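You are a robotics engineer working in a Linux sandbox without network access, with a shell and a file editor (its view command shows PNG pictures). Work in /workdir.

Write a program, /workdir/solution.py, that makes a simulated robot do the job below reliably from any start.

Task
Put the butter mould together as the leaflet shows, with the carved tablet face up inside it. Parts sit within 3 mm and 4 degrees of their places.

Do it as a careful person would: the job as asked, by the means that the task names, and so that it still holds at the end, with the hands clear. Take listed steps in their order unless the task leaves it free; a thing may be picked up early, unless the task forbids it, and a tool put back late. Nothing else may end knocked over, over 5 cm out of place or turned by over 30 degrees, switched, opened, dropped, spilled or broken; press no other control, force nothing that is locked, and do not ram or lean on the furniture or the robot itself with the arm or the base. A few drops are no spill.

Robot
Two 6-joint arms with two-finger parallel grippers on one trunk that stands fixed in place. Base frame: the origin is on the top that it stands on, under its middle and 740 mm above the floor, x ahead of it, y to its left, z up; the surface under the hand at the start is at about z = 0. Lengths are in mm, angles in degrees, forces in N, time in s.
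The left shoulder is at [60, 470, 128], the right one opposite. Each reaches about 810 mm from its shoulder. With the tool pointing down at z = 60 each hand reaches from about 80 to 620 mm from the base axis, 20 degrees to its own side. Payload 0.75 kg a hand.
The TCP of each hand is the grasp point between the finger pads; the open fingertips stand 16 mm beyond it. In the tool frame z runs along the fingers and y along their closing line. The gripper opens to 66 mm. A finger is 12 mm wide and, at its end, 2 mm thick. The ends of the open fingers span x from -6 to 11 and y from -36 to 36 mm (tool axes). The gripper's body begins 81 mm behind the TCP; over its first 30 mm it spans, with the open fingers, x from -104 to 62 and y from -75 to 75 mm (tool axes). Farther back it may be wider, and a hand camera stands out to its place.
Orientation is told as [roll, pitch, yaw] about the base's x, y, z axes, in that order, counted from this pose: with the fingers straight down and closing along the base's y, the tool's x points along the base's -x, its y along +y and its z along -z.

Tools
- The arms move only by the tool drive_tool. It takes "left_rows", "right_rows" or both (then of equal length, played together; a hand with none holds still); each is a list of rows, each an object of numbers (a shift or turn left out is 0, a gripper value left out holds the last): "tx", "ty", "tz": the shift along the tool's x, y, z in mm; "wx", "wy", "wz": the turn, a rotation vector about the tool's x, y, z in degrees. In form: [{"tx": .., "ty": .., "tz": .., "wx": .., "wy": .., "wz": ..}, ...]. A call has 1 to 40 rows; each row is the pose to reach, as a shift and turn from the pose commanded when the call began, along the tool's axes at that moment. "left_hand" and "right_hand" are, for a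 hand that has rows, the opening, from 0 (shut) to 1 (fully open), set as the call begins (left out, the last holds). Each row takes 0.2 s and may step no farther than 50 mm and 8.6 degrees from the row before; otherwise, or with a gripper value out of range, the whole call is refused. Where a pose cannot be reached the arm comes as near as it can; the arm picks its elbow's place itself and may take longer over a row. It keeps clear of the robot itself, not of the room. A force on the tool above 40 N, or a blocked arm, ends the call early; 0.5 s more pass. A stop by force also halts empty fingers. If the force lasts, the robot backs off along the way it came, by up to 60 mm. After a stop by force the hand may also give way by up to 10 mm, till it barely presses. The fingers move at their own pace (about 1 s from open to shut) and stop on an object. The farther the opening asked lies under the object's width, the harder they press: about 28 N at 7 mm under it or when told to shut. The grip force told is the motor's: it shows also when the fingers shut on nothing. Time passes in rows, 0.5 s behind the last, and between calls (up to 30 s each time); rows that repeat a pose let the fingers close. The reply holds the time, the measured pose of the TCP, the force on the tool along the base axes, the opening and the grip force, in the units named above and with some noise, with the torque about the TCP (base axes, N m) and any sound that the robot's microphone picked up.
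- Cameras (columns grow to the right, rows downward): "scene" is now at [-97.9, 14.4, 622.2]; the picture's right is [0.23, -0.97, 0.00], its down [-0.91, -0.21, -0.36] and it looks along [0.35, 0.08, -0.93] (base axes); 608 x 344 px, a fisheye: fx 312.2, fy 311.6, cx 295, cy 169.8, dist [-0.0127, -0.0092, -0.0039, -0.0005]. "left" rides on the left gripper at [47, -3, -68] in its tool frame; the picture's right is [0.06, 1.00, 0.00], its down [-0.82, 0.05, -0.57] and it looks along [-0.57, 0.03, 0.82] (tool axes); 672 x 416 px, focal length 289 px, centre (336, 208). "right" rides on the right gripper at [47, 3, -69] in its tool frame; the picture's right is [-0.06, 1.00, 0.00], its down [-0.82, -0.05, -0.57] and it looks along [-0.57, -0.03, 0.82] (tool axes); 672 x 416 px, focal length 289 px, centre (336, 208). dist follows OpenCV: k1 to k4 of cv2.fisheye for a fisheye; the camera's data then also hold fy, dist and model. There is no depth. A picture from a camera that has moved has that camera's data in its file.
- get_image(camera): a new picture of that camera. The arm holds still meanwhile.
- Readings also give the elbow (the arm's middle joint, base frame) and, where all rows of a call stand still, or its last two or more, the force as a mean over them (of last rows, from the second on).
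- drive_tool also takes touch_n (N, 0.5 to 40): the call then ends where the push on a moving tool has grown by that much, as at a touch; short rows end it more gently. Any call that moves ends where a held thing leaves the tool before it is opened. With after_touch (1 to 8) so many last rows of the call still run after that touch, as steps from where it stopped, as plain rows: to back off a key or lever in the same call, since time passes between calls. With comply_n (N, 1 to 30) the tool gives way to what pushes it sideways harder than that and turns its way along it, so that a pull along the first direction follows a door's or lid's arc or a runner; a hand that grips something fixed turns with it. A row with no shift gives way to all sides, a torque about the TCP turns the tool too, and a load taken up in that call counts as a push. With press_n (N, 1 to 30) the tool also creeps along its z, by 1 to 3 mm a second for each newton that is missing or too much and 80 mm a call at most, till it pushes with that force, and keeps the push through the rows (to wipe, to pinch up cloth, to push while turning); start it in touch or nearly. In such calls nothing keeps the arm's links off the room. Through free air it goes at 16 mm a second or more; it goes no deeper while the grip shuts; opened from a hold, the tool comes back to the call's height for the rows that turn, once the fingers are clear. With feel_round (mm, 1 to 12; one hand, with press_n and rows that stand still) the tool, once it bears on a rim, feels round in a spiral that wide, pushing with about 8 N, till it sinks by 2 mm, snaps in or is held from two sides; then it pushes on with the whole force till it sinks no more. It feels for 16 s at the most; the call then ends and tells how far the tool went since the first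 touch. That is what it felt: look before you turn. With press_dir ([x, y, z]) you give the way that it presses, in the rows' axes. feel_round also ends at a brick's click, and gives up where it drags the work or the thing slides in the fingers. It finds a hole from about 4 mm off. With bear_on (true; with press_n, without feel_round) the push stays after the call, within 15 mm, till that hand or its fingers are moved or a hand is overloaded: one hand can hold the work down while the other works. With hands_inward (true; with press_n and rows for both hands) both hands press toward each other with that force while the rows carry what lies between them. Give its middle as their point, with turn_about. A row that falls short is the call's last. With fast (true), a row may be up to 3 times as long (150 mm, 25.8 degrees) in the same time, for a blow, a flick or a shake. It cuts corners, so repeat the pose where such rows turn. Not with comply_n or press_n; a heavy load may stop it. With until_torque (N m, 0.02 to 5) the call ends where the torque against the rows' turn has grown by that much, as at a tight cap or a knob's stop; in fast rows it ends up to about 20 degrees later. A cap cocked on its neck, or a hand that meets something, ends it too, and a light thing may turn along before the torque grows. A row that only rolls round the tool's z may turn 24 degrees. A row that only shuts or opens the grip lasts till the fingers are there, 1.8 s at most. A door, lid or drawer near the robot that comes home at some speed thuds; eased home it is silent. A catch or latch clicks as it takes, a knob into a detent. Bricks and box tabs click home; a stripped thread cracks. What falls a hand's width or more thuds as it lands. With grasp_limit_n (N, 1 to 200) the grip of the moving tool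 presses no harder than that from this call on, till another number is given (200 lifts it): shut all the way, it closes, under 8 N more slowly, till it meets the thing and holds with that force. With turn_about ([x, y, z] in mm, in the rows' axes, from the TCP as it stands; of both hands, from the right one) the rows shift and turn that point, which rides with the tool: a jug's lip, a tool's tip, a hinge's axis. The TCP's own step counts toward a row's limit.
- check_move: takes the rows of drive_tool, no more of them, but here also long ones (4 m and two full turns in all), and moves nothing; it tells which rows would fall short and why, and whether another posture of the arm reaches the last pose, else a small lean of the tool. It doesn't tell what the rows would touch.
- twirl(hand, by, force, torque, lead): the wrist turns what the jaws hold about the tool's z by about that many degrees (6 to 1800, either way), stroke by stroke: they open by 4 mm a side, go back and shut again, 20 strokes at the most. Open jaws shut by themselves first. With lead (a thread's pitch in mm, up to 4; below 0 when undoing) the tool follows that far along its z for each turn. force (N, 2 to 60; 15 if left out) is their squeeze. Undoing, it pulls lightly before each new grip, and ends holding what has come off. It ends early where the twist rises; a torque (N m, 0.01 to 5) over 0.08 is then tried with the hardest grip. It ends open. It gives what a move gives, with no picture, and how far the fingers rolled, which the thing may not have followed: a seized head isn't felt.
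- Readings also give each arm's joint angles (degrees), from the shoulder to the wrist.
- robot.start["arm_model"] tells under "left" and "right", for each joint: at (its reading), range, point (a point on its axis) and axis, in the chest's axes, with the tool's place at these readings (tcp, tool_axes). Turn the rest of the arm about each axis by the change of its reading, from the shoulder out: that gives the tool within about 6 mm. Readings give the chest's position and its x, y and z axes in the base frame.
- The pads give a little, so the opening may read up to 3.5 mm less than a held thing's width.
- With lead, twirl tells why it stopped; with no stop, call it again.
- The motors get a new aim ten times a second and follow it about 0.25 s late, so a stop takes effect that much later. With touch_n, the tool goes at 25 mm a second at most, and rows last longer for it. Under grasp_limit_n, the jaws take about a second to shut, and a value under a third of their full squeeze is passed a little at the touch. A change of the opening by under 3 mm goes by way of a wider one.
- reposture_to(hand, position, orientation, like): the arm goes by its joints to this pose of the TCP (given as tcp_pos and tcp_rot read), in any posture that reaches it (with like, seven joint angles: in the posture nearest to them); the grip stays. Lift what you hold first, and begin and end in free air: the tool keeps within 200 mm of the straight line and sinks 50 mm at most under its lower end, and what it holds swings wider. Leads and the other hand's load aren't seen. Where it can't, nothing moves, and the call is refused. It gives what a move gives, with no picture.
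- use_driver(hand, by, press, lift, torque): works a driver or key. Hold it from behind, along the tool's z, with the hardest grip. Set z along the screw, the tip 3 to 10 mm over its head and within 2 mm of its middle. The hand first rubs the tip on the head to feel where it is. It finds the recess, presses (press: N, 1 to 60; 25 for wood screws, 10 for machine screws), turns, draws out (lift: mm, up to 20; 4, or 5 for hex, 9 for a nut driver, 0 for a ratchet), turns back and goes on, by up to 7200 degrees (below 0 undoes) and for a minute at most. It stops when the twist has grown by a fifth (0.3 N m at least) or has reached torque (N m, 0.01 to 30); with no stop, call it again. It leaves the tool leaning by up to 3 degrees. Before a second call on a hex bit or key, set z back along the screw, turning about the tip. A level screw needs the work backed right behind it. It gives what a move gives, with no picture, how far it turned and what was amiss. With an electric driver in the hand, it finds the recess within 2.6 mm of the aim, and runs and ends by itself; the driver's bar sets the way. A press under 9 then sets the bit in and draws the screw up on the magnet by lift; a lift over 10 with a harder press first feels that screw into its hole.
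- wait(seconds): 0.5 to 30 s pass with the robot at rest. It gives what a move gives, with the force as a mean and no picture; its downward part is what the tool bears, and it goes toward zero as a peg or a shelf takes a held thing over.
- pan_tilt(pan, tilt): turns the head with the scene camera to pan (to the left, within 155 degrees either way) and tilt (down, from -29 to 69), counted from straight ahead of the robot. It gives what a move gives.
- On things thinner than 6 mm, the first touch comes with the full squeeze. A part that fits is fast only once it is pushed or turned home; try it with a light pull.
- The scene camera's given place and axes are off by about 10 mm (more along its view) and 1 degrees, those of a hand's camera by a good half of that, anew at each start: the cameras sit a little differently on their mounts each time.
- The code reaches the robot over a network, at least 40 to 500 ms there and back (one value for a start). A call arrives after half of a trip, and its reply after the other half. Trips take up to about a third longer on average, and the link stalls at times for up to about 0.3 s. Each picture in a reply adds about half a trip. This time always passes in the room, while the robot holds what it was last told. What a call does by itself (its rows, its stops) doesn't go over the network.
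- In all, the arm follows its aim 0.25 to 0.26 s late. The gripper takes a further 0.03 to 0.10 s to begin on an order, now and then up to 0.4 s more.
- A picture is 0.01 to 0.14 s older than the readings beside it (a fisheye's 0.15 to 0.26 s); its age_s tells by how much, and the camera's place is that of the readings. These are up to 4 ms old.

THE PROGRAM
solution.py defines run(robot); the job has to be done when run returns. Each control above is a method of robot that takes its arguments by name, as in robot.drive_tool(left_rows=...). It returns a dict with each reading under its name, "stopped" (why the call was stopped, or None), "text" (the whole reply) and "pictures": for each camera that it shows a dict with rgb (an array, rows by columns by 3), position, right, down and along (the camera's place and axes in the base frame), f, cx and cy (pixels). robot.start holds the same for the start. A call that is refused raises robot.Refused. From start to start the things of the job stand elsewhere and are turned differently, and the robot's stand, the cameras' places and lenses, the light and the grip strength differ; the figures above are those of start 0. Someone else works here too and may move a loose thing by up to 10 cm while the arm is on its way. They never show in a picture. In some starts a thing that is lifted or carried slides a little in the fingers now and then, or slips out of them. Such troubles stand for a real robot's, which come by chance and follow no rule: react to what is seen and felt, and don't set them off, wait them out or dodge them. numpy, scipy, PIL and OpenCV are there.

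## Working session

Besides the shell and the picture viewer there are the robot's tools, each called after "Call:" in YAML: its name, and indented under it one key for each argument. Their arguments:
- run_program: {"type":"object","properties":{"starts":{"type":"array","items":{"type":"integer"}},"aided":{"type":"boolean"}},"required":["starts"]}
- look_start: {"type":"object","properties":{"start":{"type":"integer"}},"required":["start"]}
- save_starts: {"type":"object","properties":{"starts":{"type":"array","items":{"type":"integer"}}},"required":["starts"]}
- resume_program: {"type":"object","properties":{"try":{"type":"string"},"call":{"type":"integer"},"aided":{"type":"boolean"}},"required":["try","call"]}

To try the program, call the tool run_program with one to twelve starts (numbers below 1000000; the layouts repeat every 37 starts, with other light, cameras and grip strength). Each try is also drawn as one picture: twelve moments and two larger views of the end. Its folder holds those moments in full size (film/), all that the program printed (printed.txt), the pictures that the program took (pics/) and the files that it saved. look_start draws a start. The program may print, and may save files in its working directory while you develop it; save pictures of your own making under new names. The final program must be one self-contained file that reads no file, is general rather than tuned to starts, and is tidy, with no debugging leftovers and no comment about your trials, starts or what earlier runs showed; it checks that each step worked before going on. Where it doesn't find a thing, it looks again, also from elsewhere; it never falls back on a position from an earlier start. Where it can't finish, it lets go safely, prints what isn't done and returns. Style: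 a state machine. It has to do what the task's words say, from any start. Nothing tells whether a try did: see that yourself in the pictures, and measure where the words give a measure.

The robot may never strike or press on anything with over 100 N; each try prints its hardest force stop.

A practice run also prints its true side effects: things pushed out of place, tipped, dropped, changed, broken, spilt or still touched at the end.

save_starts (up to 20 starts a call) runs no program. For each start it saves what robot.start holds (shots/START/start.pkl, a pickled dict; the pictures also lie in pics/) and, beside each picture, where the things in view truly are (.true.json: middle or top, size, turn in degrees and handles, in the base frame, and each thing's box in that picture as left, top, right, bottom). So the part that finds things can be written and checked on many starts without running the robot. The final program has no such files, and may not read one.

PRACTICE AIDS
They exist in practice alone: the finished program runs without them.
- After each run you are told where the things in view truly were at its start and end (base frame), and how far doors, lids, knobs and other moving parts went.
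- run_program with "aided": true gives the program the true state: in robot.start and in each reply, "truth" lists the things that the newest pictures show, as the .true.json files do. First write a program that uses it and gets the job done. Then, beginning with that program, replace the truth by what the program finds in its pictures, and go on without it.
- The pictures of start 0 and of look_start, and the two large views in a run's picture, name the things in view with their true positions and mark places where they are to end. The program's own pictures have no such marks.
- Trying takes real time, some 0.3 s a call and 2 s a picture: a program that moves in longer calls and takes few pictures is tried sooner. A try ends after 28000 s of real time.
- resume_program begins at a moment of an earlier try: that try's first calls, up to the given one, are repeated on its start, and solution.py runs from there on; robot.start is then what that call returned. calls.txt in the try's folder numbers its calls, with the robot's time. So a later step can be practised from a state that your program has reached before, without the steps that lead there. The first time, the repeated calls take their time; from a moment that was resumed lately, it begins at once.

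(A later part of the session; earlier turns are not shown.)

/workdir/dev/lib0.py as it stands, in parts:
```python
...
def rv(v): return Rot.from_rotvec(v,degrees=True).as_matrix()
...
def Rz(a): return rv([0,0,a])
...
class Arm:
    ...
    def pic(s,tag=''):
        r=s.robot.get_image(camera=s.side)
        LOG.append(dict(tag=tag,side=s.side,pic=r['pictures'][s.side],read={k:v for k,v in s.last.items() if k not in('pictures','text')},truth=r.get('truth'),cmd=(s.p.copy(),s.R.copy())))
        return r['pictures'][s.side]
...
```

Call:
run_program:
  starts: [1]
  aided: true

```text
start 1: the program ran to its end; ended at 227 s after 147 calls; force stops 0; side effects: none; picture: runs/005_start1/film.png
truly, at the start (base frame, mm): butter mould base middle [214.0, 55.0, 14.0], turned -51.0 degrees; carved tablet middle [307.0, -358.0, 9.0], turned -112.0 degrees; grooved side middle [155.0, 311.0, 38.0], turned -95.0 degrees; end board middle [310.0, 417.0, 34.0], turned -79.0 degrees; wooden clamp middle [177.0, -126.0, 23.0], turned -88.0 degrees; grooved side middle [211.0, 306.0, 38.0], turned -95.0 degrees; end board middle [329.0, 323.0, 34.0], turned -79.0 degrees; wooden clamp middle [269.0, -173.0, 23.0], turned -104.0 degrees; butter rammer middle [187.0, -300.0, 32.0], turned -81.0 degrees; end holder middle [319.0, 370.0, 8.0], turned -79.0 degrees; side holder middle [183.0, 309.0, 8.0], turned -95.0 degrees; leaflet middle [523.0, -6.0, 133.0], turned -98.0 degrees
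truly, at the end (base frame, mm): butter mould base middle [214.0, 55.0, 14.0], turned -51.0 degrees; carved tablet middle [307.0, -358.0, 9.0], turned -112.0 degrees; grooved side middle [155.0, 311.0, 38.0], turned -95.0 degrees; end board middle [310.0, 417.0, 34.0], turned -79.0 degrees; wooden clamp middle [177.0, -126.0, 23.0], turned -88.0 degrees; grooved side middle [211.0, 306.0, 38.0], turned -95.0 degrees; end board middle [329.0, 323.0, 34.0], turned -79.0 degrees; wooden clamp middle [269.0, -173.0, 23.0], turned -104.0 degrees; butter rammer middle [187.0, -300.0, 32.0], turned -81.0 degrees; end holder middle [319.0, 370.0, 8.0], turned -79.0 degrees; side holder middle [183.0, 309.0, 8.0], turned -95.0 degrees; leaflet middle [523.0, -6.0, 133.0], turned -98.0 degrees
0.7  -0.9 -95.1]
9 side holder -95.0 25 [192.2 393.9 179.2] [  0.9 -26.4 -95.7]
10 side holder -5.0 0 [171.9 314.9 174.1] [-1.5 -1.2 -5.4]
11 side holder -5.0 25 [101.2 319.  179.4] [ -1.7 -26.   -4.7]
12 side holder 85.0 0 [180.8 303.4 174.7] [-0.8  1.  84.6]
13 side holder 85.0 25 [175.1 231.3 182.5] [ -1.1 -23.5  85. ]
RESYNC None [182.1 249.8 176.8] [194.43 308.   170.26]
RESYNC None [184.2 252.1 177.4] [194.43 308.   170.26]
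14 side holder 175.0 0 [184.2 252.1 177.4] [ -4.3 -18.3 110.7]
RESYNC None [186.1 253.2 176.9] [264.83 301.84 176.25]
RESYNC None [189.1 254.9 177. ] [264.83 301.84 176.25]
15 side holder 175.0 25 [189.1 254.9 177. ] [ -3.8 -18.2 112.4]
16 end holder -169.0 0 [320.  371.3 136.6] [   1.4    0.2 -168.6]
17 end holder -169.0 25 [377.5 382.9 148.1] [   1.4  -25.1 -169.4]
18 end holder -79.0 0 [316.8 374.  135.5] [ -0.2  -1.3 -78.4]
19 end holder -79.0 25 [304.6 432.2 143. ] [ -1.  -26.1 -78.4]
20 end holder 11.0 0 [314.5 371.5 137.1] [-1.6 -0.2 11.4]
21 end holder 11.0 25 [256.1 359.6 145.1] [ -1.2 -24.5  12. ]
22 end holder 101.0 0 [317.8 368.6 137.5] [ -0.1   1.4 101.1]
23 end holder 101.0 25 [329.3 310.4 149.7] [ -0.1 -23.7 101.7]
RESYNC None [ 244.2 -236.2  170.2] [ 176.78 -126.01  150.  ]
RESYNC None [ 243.7 -235.1  169.8] [ 176.78 -126.01  107.01]
24 wooden clamp -178.0 0 [ 243.7 -235.1  169.8] [   0.3   -0.3 -123.1]
RESYNC None [ 244.6 -234.3  168.9] [ 232.34 -124.07  150.  ]
RESYNC None [ 245.3 -234.3  168.9] [ 232.34 -124.07  121.53]
25 wooden clamp -178.0 25 [ 245.3 -234.3  168.9] [  -0.2   -0.5 -123.7]
26 wooden clamp -88.0 0 [ 179.7 -123.5  110.4] [  0.4   0.4 -88.3]
27 wooden clamp -88.0 25 [177.6 -67.6 124.7] [  0.5 -24.6 -87.9]
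28 wooden clamp 2.0 0 [ 180.  -123.1  110.9] [ 0.1 -0.6  2.1]
29 wooden clamp 2.0 25 [ 123.  -126.4  125.3] [  0.  -25.3   2.2]
30 wooden clamp 92.0 0 [ 179.  -123.4  110.8] [-0.6 -0.2 92. ]
31 wooden clamp 92.0 25 [ 181.8 -179.1  124.4] [ -0.8 -25.1  92.5]
32 butter rammer -81.0 0 [ 188.5 -293.5  133.4] [  0.7   0.3 -80.6]
33 butter rammer -81.0 25 [ 178.5 -233.   144.8] [  0.4 -24.6 -81. ]
34 butter rammer 9.0 0 [ 185.1 -299.2  133.9] [ 0.3 -0.7  9. ]
35 butter rammer 9.0 25 [ 124.1 -308.   143.5] [  0.2 -25.4   9.3]
36 carved tablet -112.0 0 [ 310.1 -355.1   97.1] [   0.2    0.5 -111.6]
37 carved tablet -112.0 20 [ 325.8 -315.2  111. ] [   0.1  -19.5 -111.8]
38 carved tablet -22.0 0 [ 310.2 -355.1   97.4] [  0.6  -0.4 -21.9]
39 carved tablet -22.0 20 [ 269.6 -338.6  110.6] [  0.7 -20.3 -22.1]
```

```bash
cd /workdir; d=$(ls -d runs/* | tail -1); ls $d; cat $d/printed.txt
```

```text
calls.txt
film
film.png
log.pkl
pics
printed.txt
solution.py
0 butter mould base -141.0 0 [227.   66.2 151.5] [   0.5    0.5 -140.5]
1 butter mould base -51.0 0 [205.5  67.1 141.3] [  1.2   1.1 -51. ]
2 butter mould base 39.0 0 [203.1  46.8 151.2] [-0.4 -0.6 38.9]
3 butter mould base 129.0 0 [218.5  44.6 150.9] [ -0.4  -0.1 105.3]
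4 butter mould base -141.0 0 [215.   58.1 103.7] [   0.6    0.7 -164.3]
5 butter mould base -51.0 0 [215.7  58.4 102.7] [  0.6  -0.5 -74.7]
6 butter mould base 39.0 0 [215.6  58.  103.5] [-0.4 -0.5 15.3]
7 butter mould base 129.0 0 [215.3  58.5 102.9] [ -0.5   0.4 105.2]
RESYNC None [253.9 184.6 153.4] [198.93 187.8  160.13]
8 side holder -95.0 0 [185.1 321.9 173.2] [  0.7  -0.9 -95.1]
9 side holder -95.0 25 [192.2 393.9 179.2] [  0.9 -26.4 -95.7]
10 side holder -5.0 0 [171.9 314.9 174.1] [-1.5 -1.2 -5.4]
11 side holder -5.0 25 [101.2 319.  179.4] [ -1.7 -26.   -4.7]
12 side holder 85.0 0 [180.8 303.4 174.7] [-0.8  1.  84.6]
13 side holder 85.0 25 [175.1 231.3 182.5] [ -1.1 -23.5  85. ]
RESYNC None [182.1 249.8 176.8] [194.43 308.   170.26]
RESYNC None [184.2 252.1 177.4] [194.43 308.   170.26]
14 side holder 175.0 0 [184.2 252.1 177.4] [ -4.3 -18.3 110.7]
RESYNC None [186.1 253.2 176.9] [264.83 301.84 176.25]
RESYNC None [189.1 254.9 177. ] [264.83 301.84 176.25]
15 side holder 175.0 25 [189.1 254.9 177. ] [ -3.8 -18.2 112.4]
16 end holder -169.0 0 [320.  371.3 136.6] [   1.4    0.2 -168.6]
17 end holder -169.0 25 [377.5 382.9 148.1] [   1.4  -25.1 -169.4]
18 end holder -79.0 0 [316.8 374.  135.5] [ -0.2  -1.3 -78.4]
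19 end holder -79.0 25 [304.6 432.2 143. ] [ -1.  -26.1 -78.4]
20 end holder 11.0 0 [314.5 371.5 137.1] [-1.6 -0.2 11.4]
21 end holder 11.0 25 [256.1 359.6 145.1] [ -1.2 -24.5  12. ]
22 end holder 101.0 0 [317.8 368.6 137.5] [ -0.1   1.4 101.1]
23 end holder 101.0 25 [329.3 310.4 149.7] [ -0.1 -23.7 101.7]
RESYNC None [ 244.2 -236.2  170.2] [ 176.78 -126.01  150.  ]
RESYNC None [ 243.7 -235.1  169.8] [ 176.78 -126.01  107.01]
24 wooden clamp -178.0 0 [ 243.7 -235.1  169.8] [   0.3   -0.3 -123.1]
RESYNC None [ 244.6 -234.3  168.9] [ 232.34 -124.07  150.  ]
RESYNC None [ 245.3 -234.3  168.9] [ 232.34 -124.07  121.53]
25 wooden clamp -178.0 25 [ 245.3 -234.3  168.9] [  -0.2   -0.5 -123.7]
26 wooden clamp -88.0 0 [ 179.7 -123.5  110.4] [  0.4   0.4 -88.3]
27 wooden clamp -88.0 25 [177.6 -67.6 124.7] [  0.5 -24.6 -87.9]
28 wooden clamp 2.0 0 [ 180.  -123.1  110.9] [ 0.1 -0.6  2.1]
29 wooden clamp 2.0 25 [ 123.  -126.4  125.3] [  0.  -25.3   2.2]
30 wooden clamp 92.0 0 [ 179.  -123.4  110.8] [-0.6 -0.2 92. ]
31 wooden clamp 92.0 25 [ 181.8 -179.1  124.4] [ -0.8 -25.1  92.5]
32 butter rammer -81.0 0 [ 188.5 -293.5  133.4] [  0.7   0.3 -80.6]
33 butter rammer -81.0 25 [ 178.5 -233.   144.8] [  0.4 -24.6 -81. ]
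34 butter rammer 9.0 0 [ 185.1 -299.2  133.9] [ 0.3 -0.7  9. ]
35 butter rammer 9.0 25 [ 124.1 -308.   143.5] [  0.2 -25.4   9.3]
36 carved tablet -112.0 0 [ 310.1 -355.1   97.1] [   0.2    0.5 -111.6]
37 carved tablet -112.0 20 [ 325.8 -315.2  111. ] [   0.1  -19.5 -111.8]
38 carved tablet -22.0 0 [ 310.2 -355.1   97.4] [  0.6  -0.4 -21.9]
39 carved tablet -22.0 20 [ 269.6 -338.6  110.6] [  0.7 -20.3 -22.1]
```

```bash
cd /workdir; cat > dev/mont.py <<'EOF'
import sys,pickle,numpy as np,cv2
def montage(ims,cols=2,labels=None,scale=1):
    ims=[cv2.resize(i,None,fx=scale,fy=scale,interpolation=cv2.INTER_CUBIC if scale>1 else cv2.INTER_AREA) if scale!=1 else i.copy() for i in ims]
    h=max(i.shape[0] for i in ims);w=max(i.shape[1] for i in ims)
    W=np.zeros((h*((len(ims)+cols-1)//cols),w*cols,3),np.uint8)
    for k,i in enumerate(ims):
        i=np.ascontiguousarray(i)
        if labels: cv2.putText(i,str(labels[k]),(4,i.shape[0]-6),0,0.5,(255,255,0),1)
        W[(k//cols)*h:(k//cols)*h+i.shape[0],(k%cols)*w:(k%cols)*w+i.shape[1]]=i
    return W
def save(W,name='pics/a.png'): cv2.imwrite(name,W[...,::-1])
if __name__=='__main__':
    L=pickle.load(open(sys.argv[1]+'/log.pkl','rb'));idx=[int(a) for a in sys.argv[3:]]
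    save(montage([L[i]['pic']['rgb'] for i in idx],2,[f"{i} {L[i]['tag']}" for i in idx]),sys.argv[2])
EOF
python3 dev/mont.py runs/005_start1 pics/a.png 0 1 2 4 5 6;python3 dev/mont.py runs/005_start1 pics/b.png 8 9 10 11 12 13; python3 dev/mont.py runs/005_start1 pics/c.png 17 18 19 21 26 27;  python3 dev/mont.py runs/005_start1 pics/d.png 29 33 34 35 37 39
```

```text
(no output)
```

View /workdir/pics/a.png

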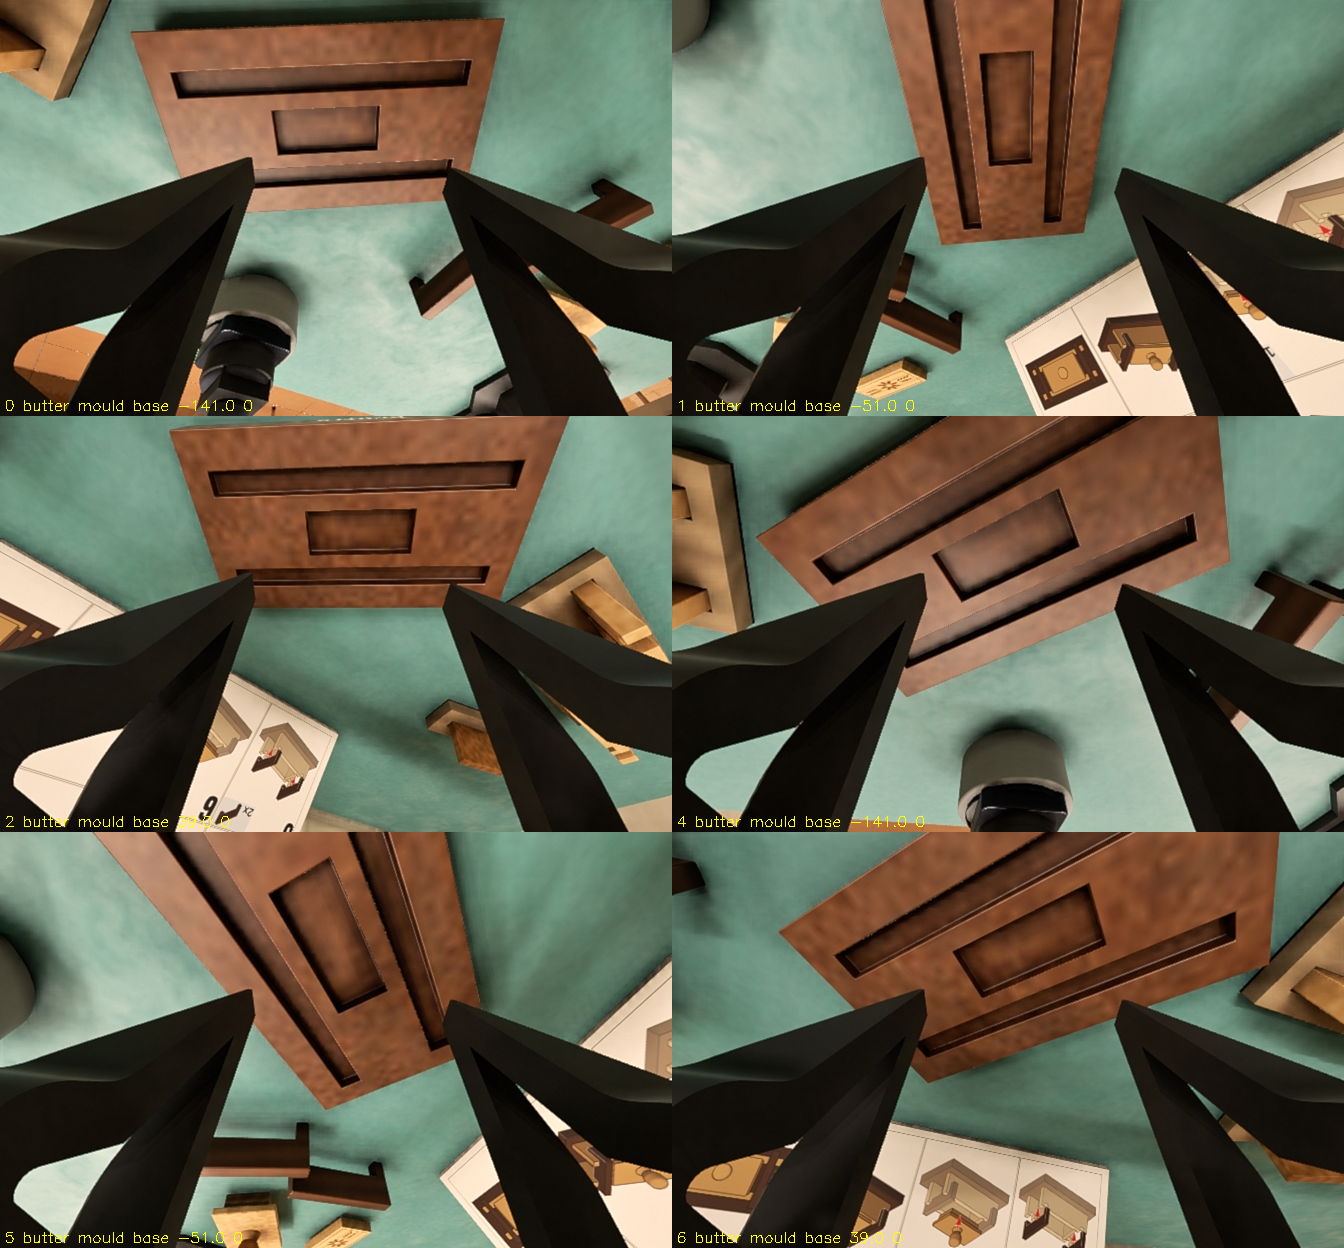

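View /workdir/pics/b.png

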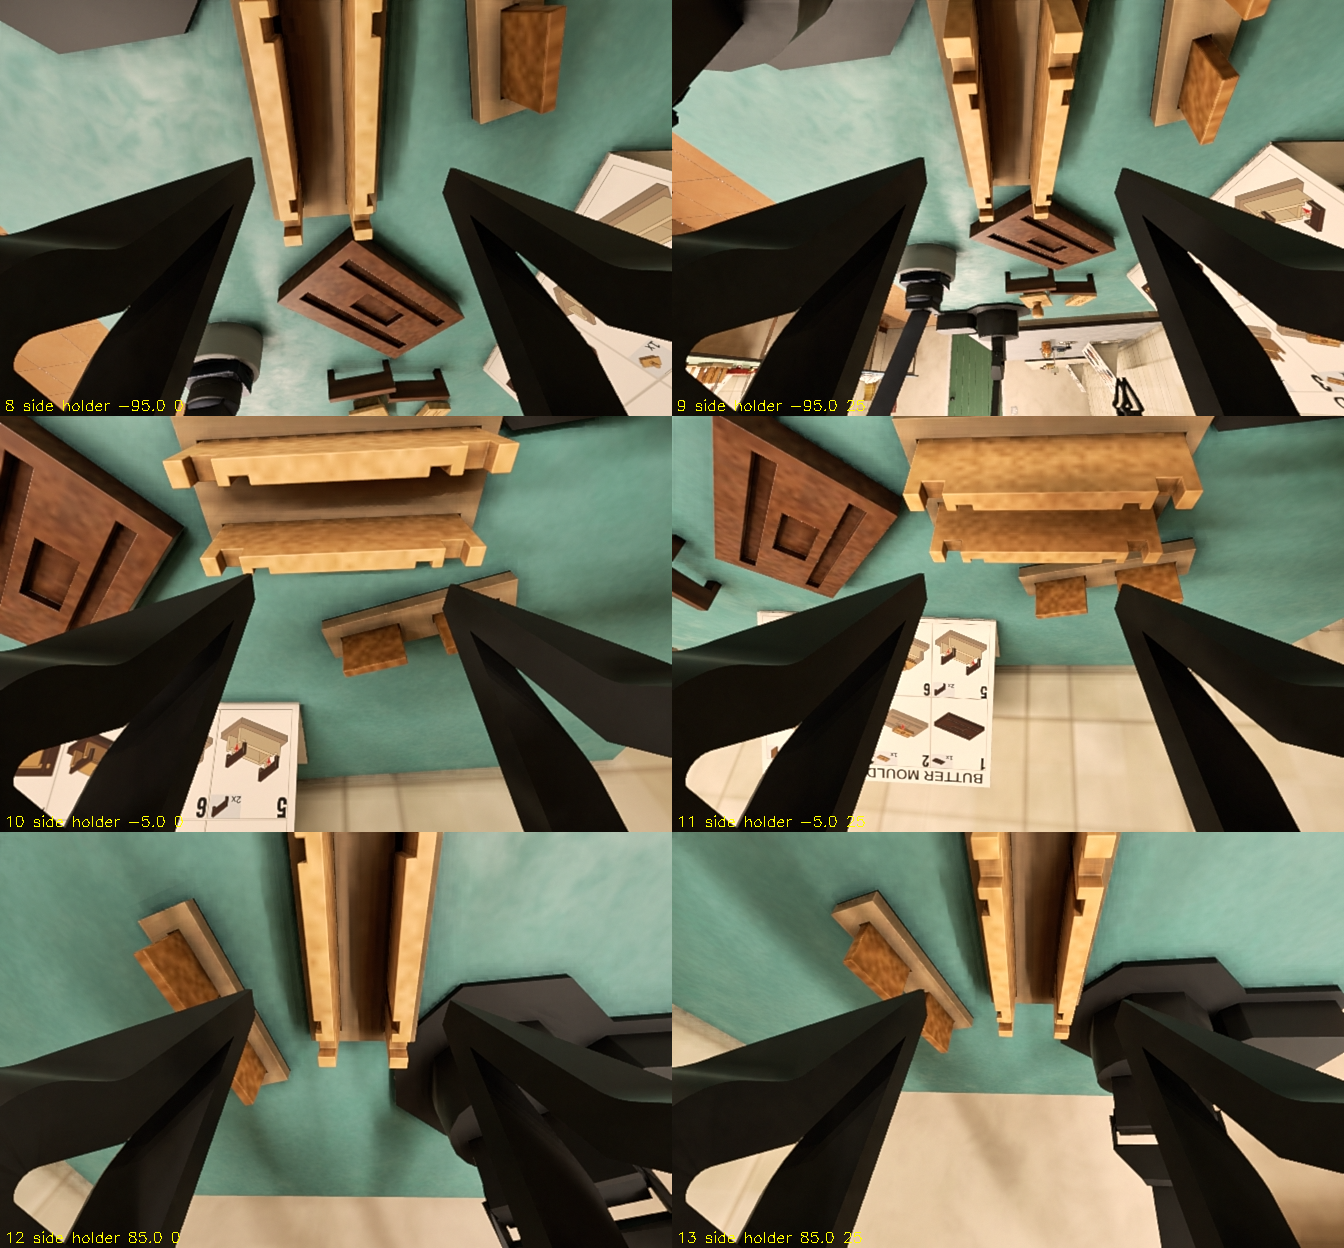

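View /workdir/pics/c.png

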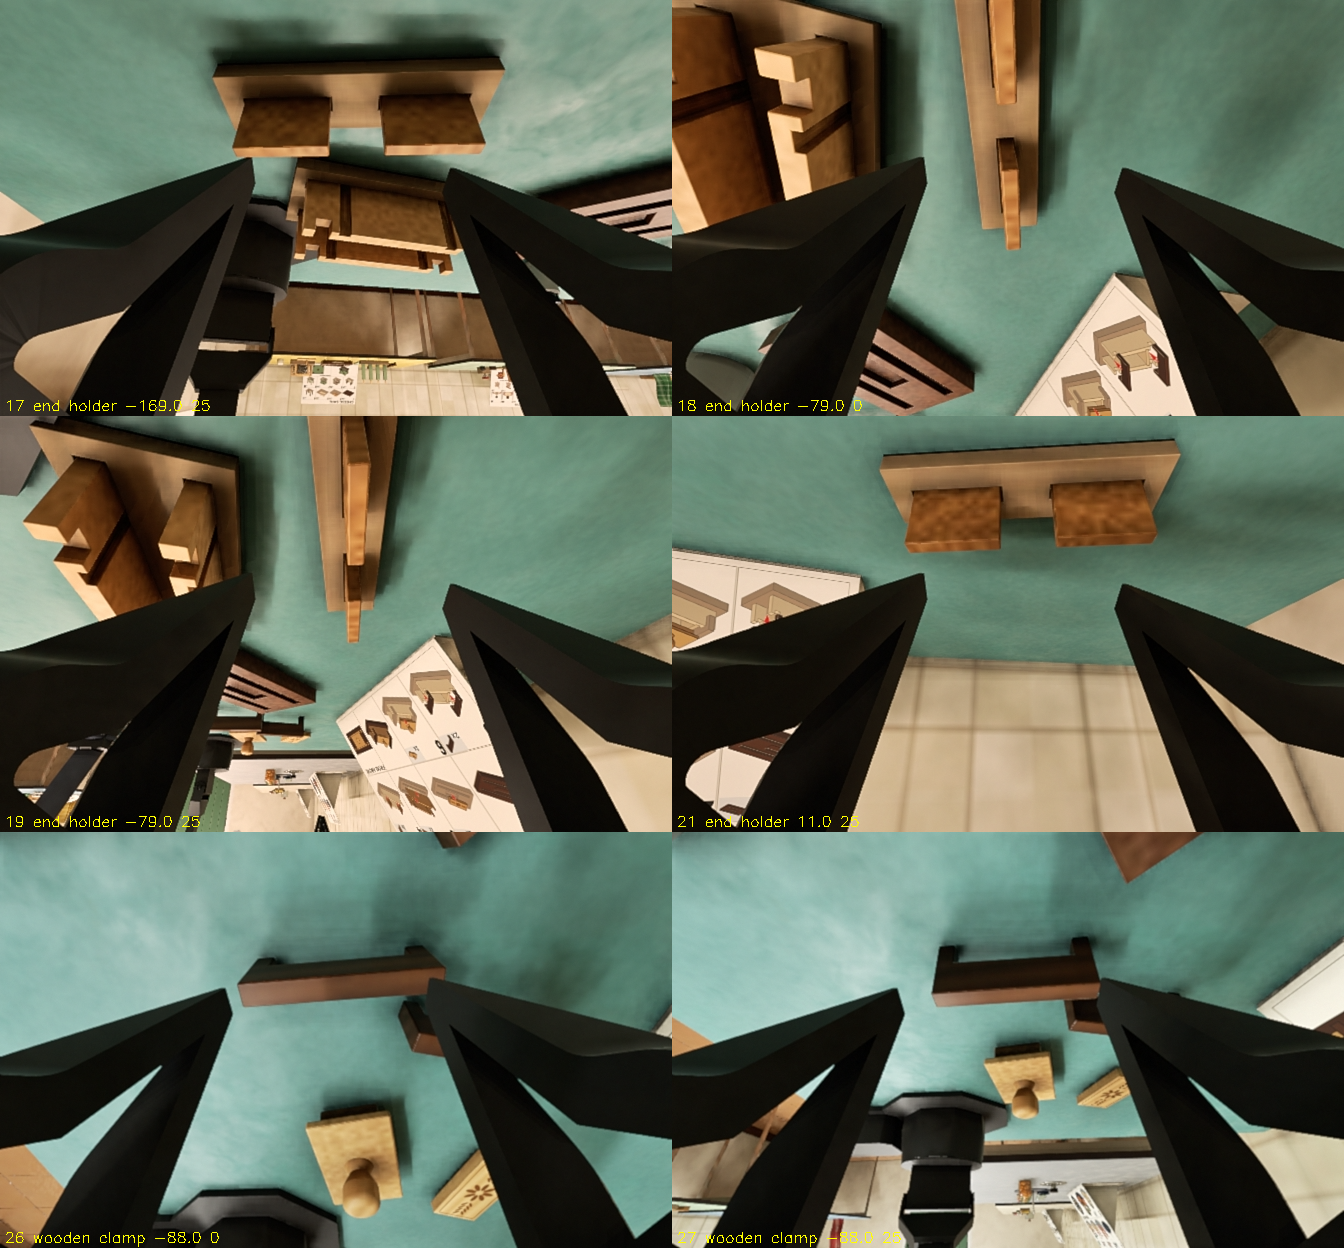

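View /workdir/pics/d.png

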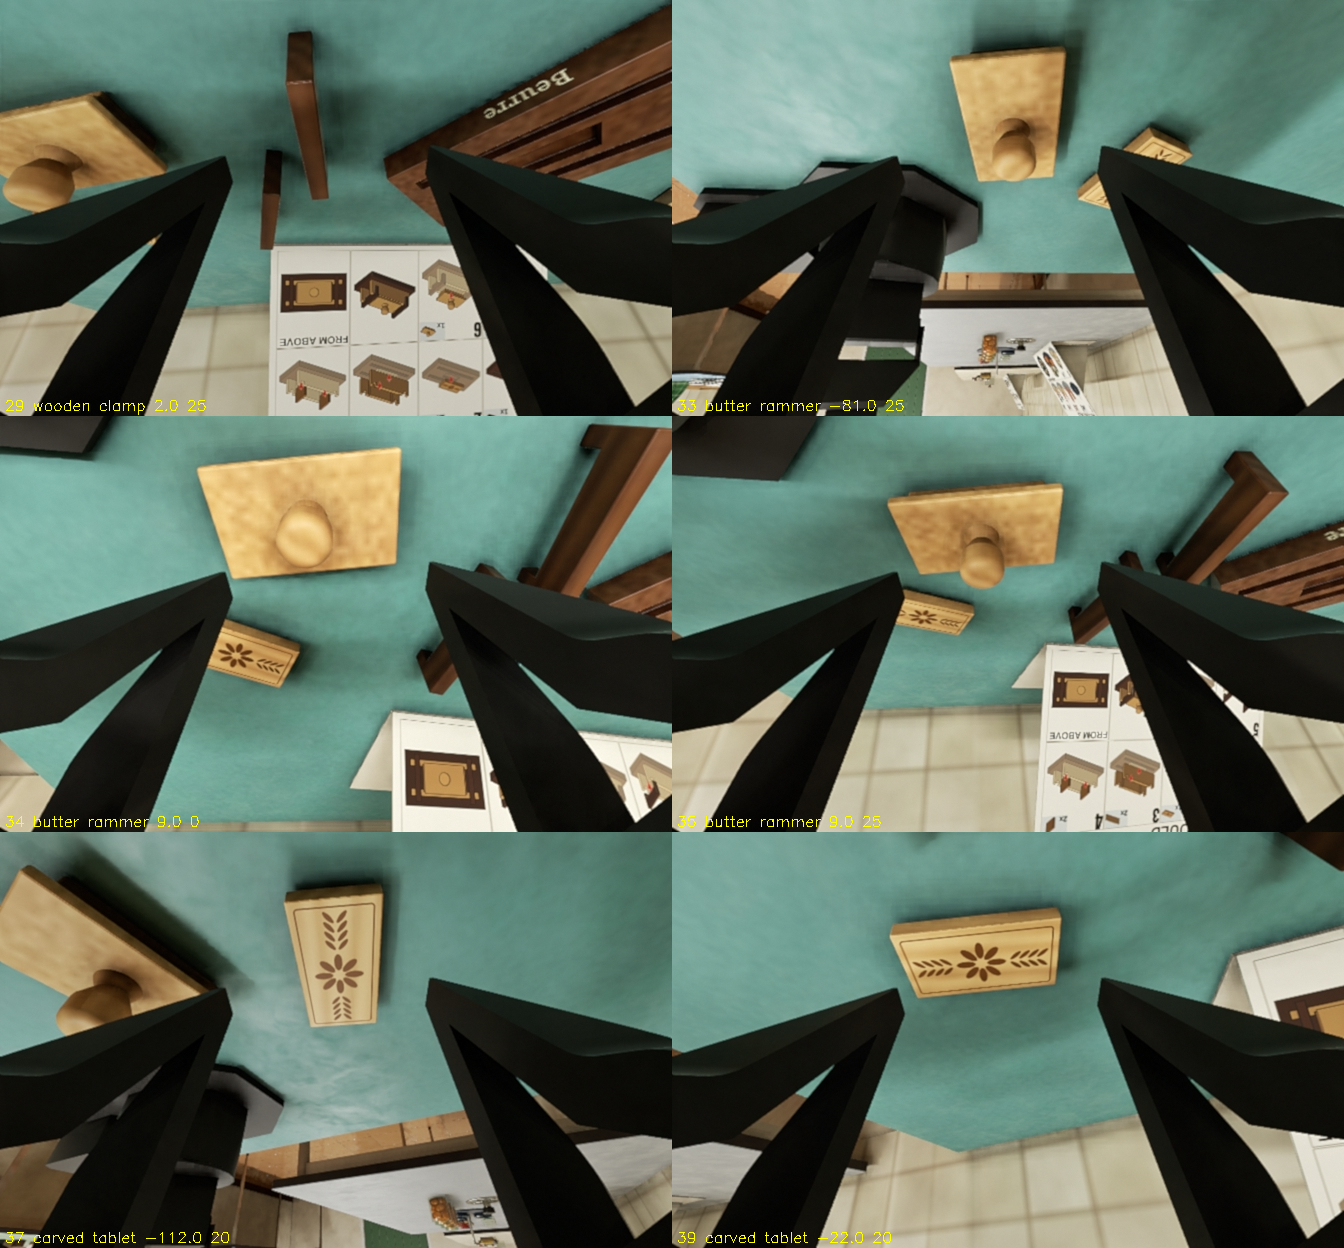

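```bash
cd /workdir; cat > dev/geo.py <<'EOF'
exec(open('/workdir/dev/lib0.py').read())
import cv2
from scipy.optimize import least_squares
import sys; sys.path.insert(0,'/workdir/dev')
from mont import montage,save
def T_(R=np.eye(3),p=(0,0,0)):
    T=np.eye(4);T[:3,:3]=R;T[:3,3]=p;return T
inv=np.linalg.inv
def xf(T,P): return P@T[:3,:3].T+T[:3,3]
def exp6(v): return T_(rv(v[3:]),v[:3])
def box(cx,cy,lx,ly,z0,z1): return [[cx-lx/2,cy-ly/2,z0],[cx+lx/2,cy+ly/2,z1]]
class Shape:
    def __init__(s,solids,cuts=(),step=3.,like=None):
        B=np.array(list(solids)+list(cuts),float);ns=len(solids)
        if like is None:
            s.src=[np.unique(B[:,:,a].ravel().round(4),return_index=True)[1] for a in range(3)]
        else: s.src=like.src
        g=[B[:,:,a].ravel()[s.src[a]] for a in range(3)]
        if like is None:
            C=np.stack(np.meshgrid(*[(x[1:]+x[:-1])/2 for x in g],indexing='ij'),-1)
            ins=((C[...,None,:]>B[:,0])&(C[...,None,:]<B[:,1])).all(-1)
            F=ins[...,:ns].any(-1)&~ins[...,ns:].any(-1)
            s.F=F;Fp=np.pad(F,1);I=[];D=[];K=[]
            for a in range(3):
                b,c=[k for k in range(3) if k!=a]
                G=np.moveaxis(Fp,(a,b,c),(0,1,2))[1:-1]
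                n=G[:,:-1,:-1]*1+G[:,1:,:-1]+G[:,:-1,1:]+G[:,1:,1:]
                for i,j,k in np.argwhere(n%2==1):
                    m=max(1,int(round((g[a][i+1]-g[a][i])/step)))
                    for t in (np.arange(m)+.5)/m:
                        v=np.zeros(3);v[a]=i+t;v[b]=j;v[c]=k;I.append(v);D.append(np.eye(3)[a]);K.append(n[i,j,k]==1)
            s.I=np.array(I);s.D=np.array(D);s.convex=np.array(K)
        else: s.I,s.D,s.F,s.convex=like.I,like.D,like.F,like.convex
        s.P=np.stack([np.interp(s.I[:,a],np.arange(len(g[a])),g[a]) for a in range(3)],1)
        if like is None:
            F=s.F.copy();bx=[]
            for i,j,k in np.argwhere(F):
                if not F[i,j,k]: continue
                i2,j2,k2=i+1,j+1,k+1
                while i2<F.shape[0] and s.F[i2,j,k]:i2+=1
                while j2<F.shape[1] and s.F[i:i2,j2,k].all():j2+=1
                while k2<F.shape[2] and s.F[i:i2,j:j2,k2].all():k2+=1
                F[i:i2,j:j2,k:k2]=False;bx.append([[g[0][i],g[1][j],g[2][k]],[g[0][i2],g[1][j2],g[2][k2]]])
            s.B=np.array(bx)
    def blocks(s,o,P,eps=.4):
        d=P-o;d=np.where(abs(d)<1e-9,1e-9,d)
        t0=(s.B[None,:,0]+.05-o)/d[:,None];t1=(s.B[None,:,1]-.05-o)/d[:,None]
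        lo=np.minimum(t0,t1).max(-1);hi=np.maximum(t0,t1).min(-1)
        return ((lo<hi)&(lo<1-eps/np.linalg.norm(d,axis=1)[:,None])&(hi>0)).any(1)
def camT(pic): return T_(np.c_[pic['right'],pic['down'],pic['along']],pic['position'])
def proj(P,f=288.9,cx=336.,cy=208.,k=0.):
    u=P[:,:2]/P[:,2:]
    return u*(1+k*(u*u).sum(1,keepdims=True))*f+[cx,cy]
def m_base(sl=186,sw=16.5,sy=33,sd=10,pl=66,pw=32,pd=8): return [box(0,0,216,124,0,27)],[box(0,sy,sl,sw,27-sd,27),box(0,-sy,sl,sw,27-sd,27),box(0,0,pl,pw,27-pd,27)]
def m_side(nx=72,nw=16,nd=12,gx=54,gw=12,gd=6,g0=0): return [box(0,0,184,14,0,64)],[box(s*nx,0,nw,14,64-nd,64) for s in(1,-1)]+[box(s*gx,7-gd/2,gw,gd,g0,64) for s in(1,-1)]
def m_end(l=61,w=10): return [box(0,0,l,w,0,56)],[]
def m_clamp(l=105,gap=83,h=24): return [box(0,0,14,l,0,46)],[box(0,0,14,gap,0,h)]
def m_tablet(fl=64,fw=30,fh=8): return [box(0,0,96,50,fh,18),box(0,0,fl,fw,0,fh)],[]
def m_rammer(fl=94,fw=48,fh=12,h=20): return [box(0,0,112,68,fh,h),box(0,0,fl,fw,0,fh)],[]
def m_sh(sl=187,sw=17): return [box(0,0,210,100,0,16)],[box(0,s*28,sl,sw,6,16) for s in(1,-1)]
def m_eh(sl=64,sw=13): return [box(0,0,190,46,0,16)],[box(s*48,0,sl,sw,6,16) for s in(1,-1)]
MOD={'butter mould base':m_base,'grooved side':m_side,'end board':m_end,'wooden clamp':m_clamp,'carved tablet':m_tablet,'butter rammer':m_rammer,'side holder':m_sh,'end holder':m_eh}
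def truthT(t): return T_(Rz(t['yaw']),[t['centre'][0],t['centre'][1],t['foot_top_z'][0]])
def visible(items,i,**K):
    sh,T=items[i];P=xf(T,sh.P);ok=P[:,2]>15
    uv=proj(np.where(ok[:,None],P,[0,0,1.]),**K);ok&=(uv[:,0]>2)&(uv[:,0]<670)&(uv[:,1]>2)&(uv[:,1]<414)
    for s2,T2 in items:
        Ti=inv(T2);j=np.flatnonzero(ok)
        if len(j): ok[j[s2.blocks(Ti[:3,3],xf(Ti,P[j]))]]=False
    return ok,uv
def overlay(rgb,items,scale=1,**K):
    im=cv2.resize(rgb,None,fx=scale,fy=scale,interpolation=cv2.INTER_CUBIC)
    for i in range(len(items)):
        ok,uv=visible(items,i,**K)
        for u,v in uv[ok]: cv2.circle(im,(int(round((u*scale-.5)*16)),int(round((v*scale-.5)*16))),10,(0,255,255) if i%2 else (255,0,255),-1,cv2.LINE_AA,4)
    return im
EOF
cat > dev/t.py <<'EOF'
exec(open('/workdir/dev/geo.py').read())
L=pickle.load(open('runs/005_start1/log.pkl','rb'))
tr=json.load(open('shots/1/pics/000_scene.true.json'))['things']
S={k:Shape(*m()) for k,m in MOD.items()}
ims=[]
for i in (0,4,10,19,27,34):
    C=inv(camT(L[i]['pic']))
    ims.append(overlay(L[i]['pic']['rgb'],[(S[t['name']],C@truthT(t)) for t in tr if t['name'] in S]))
save(montage(ims))
EOF
python3 dev/t.py
```

```text
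(no output)
```

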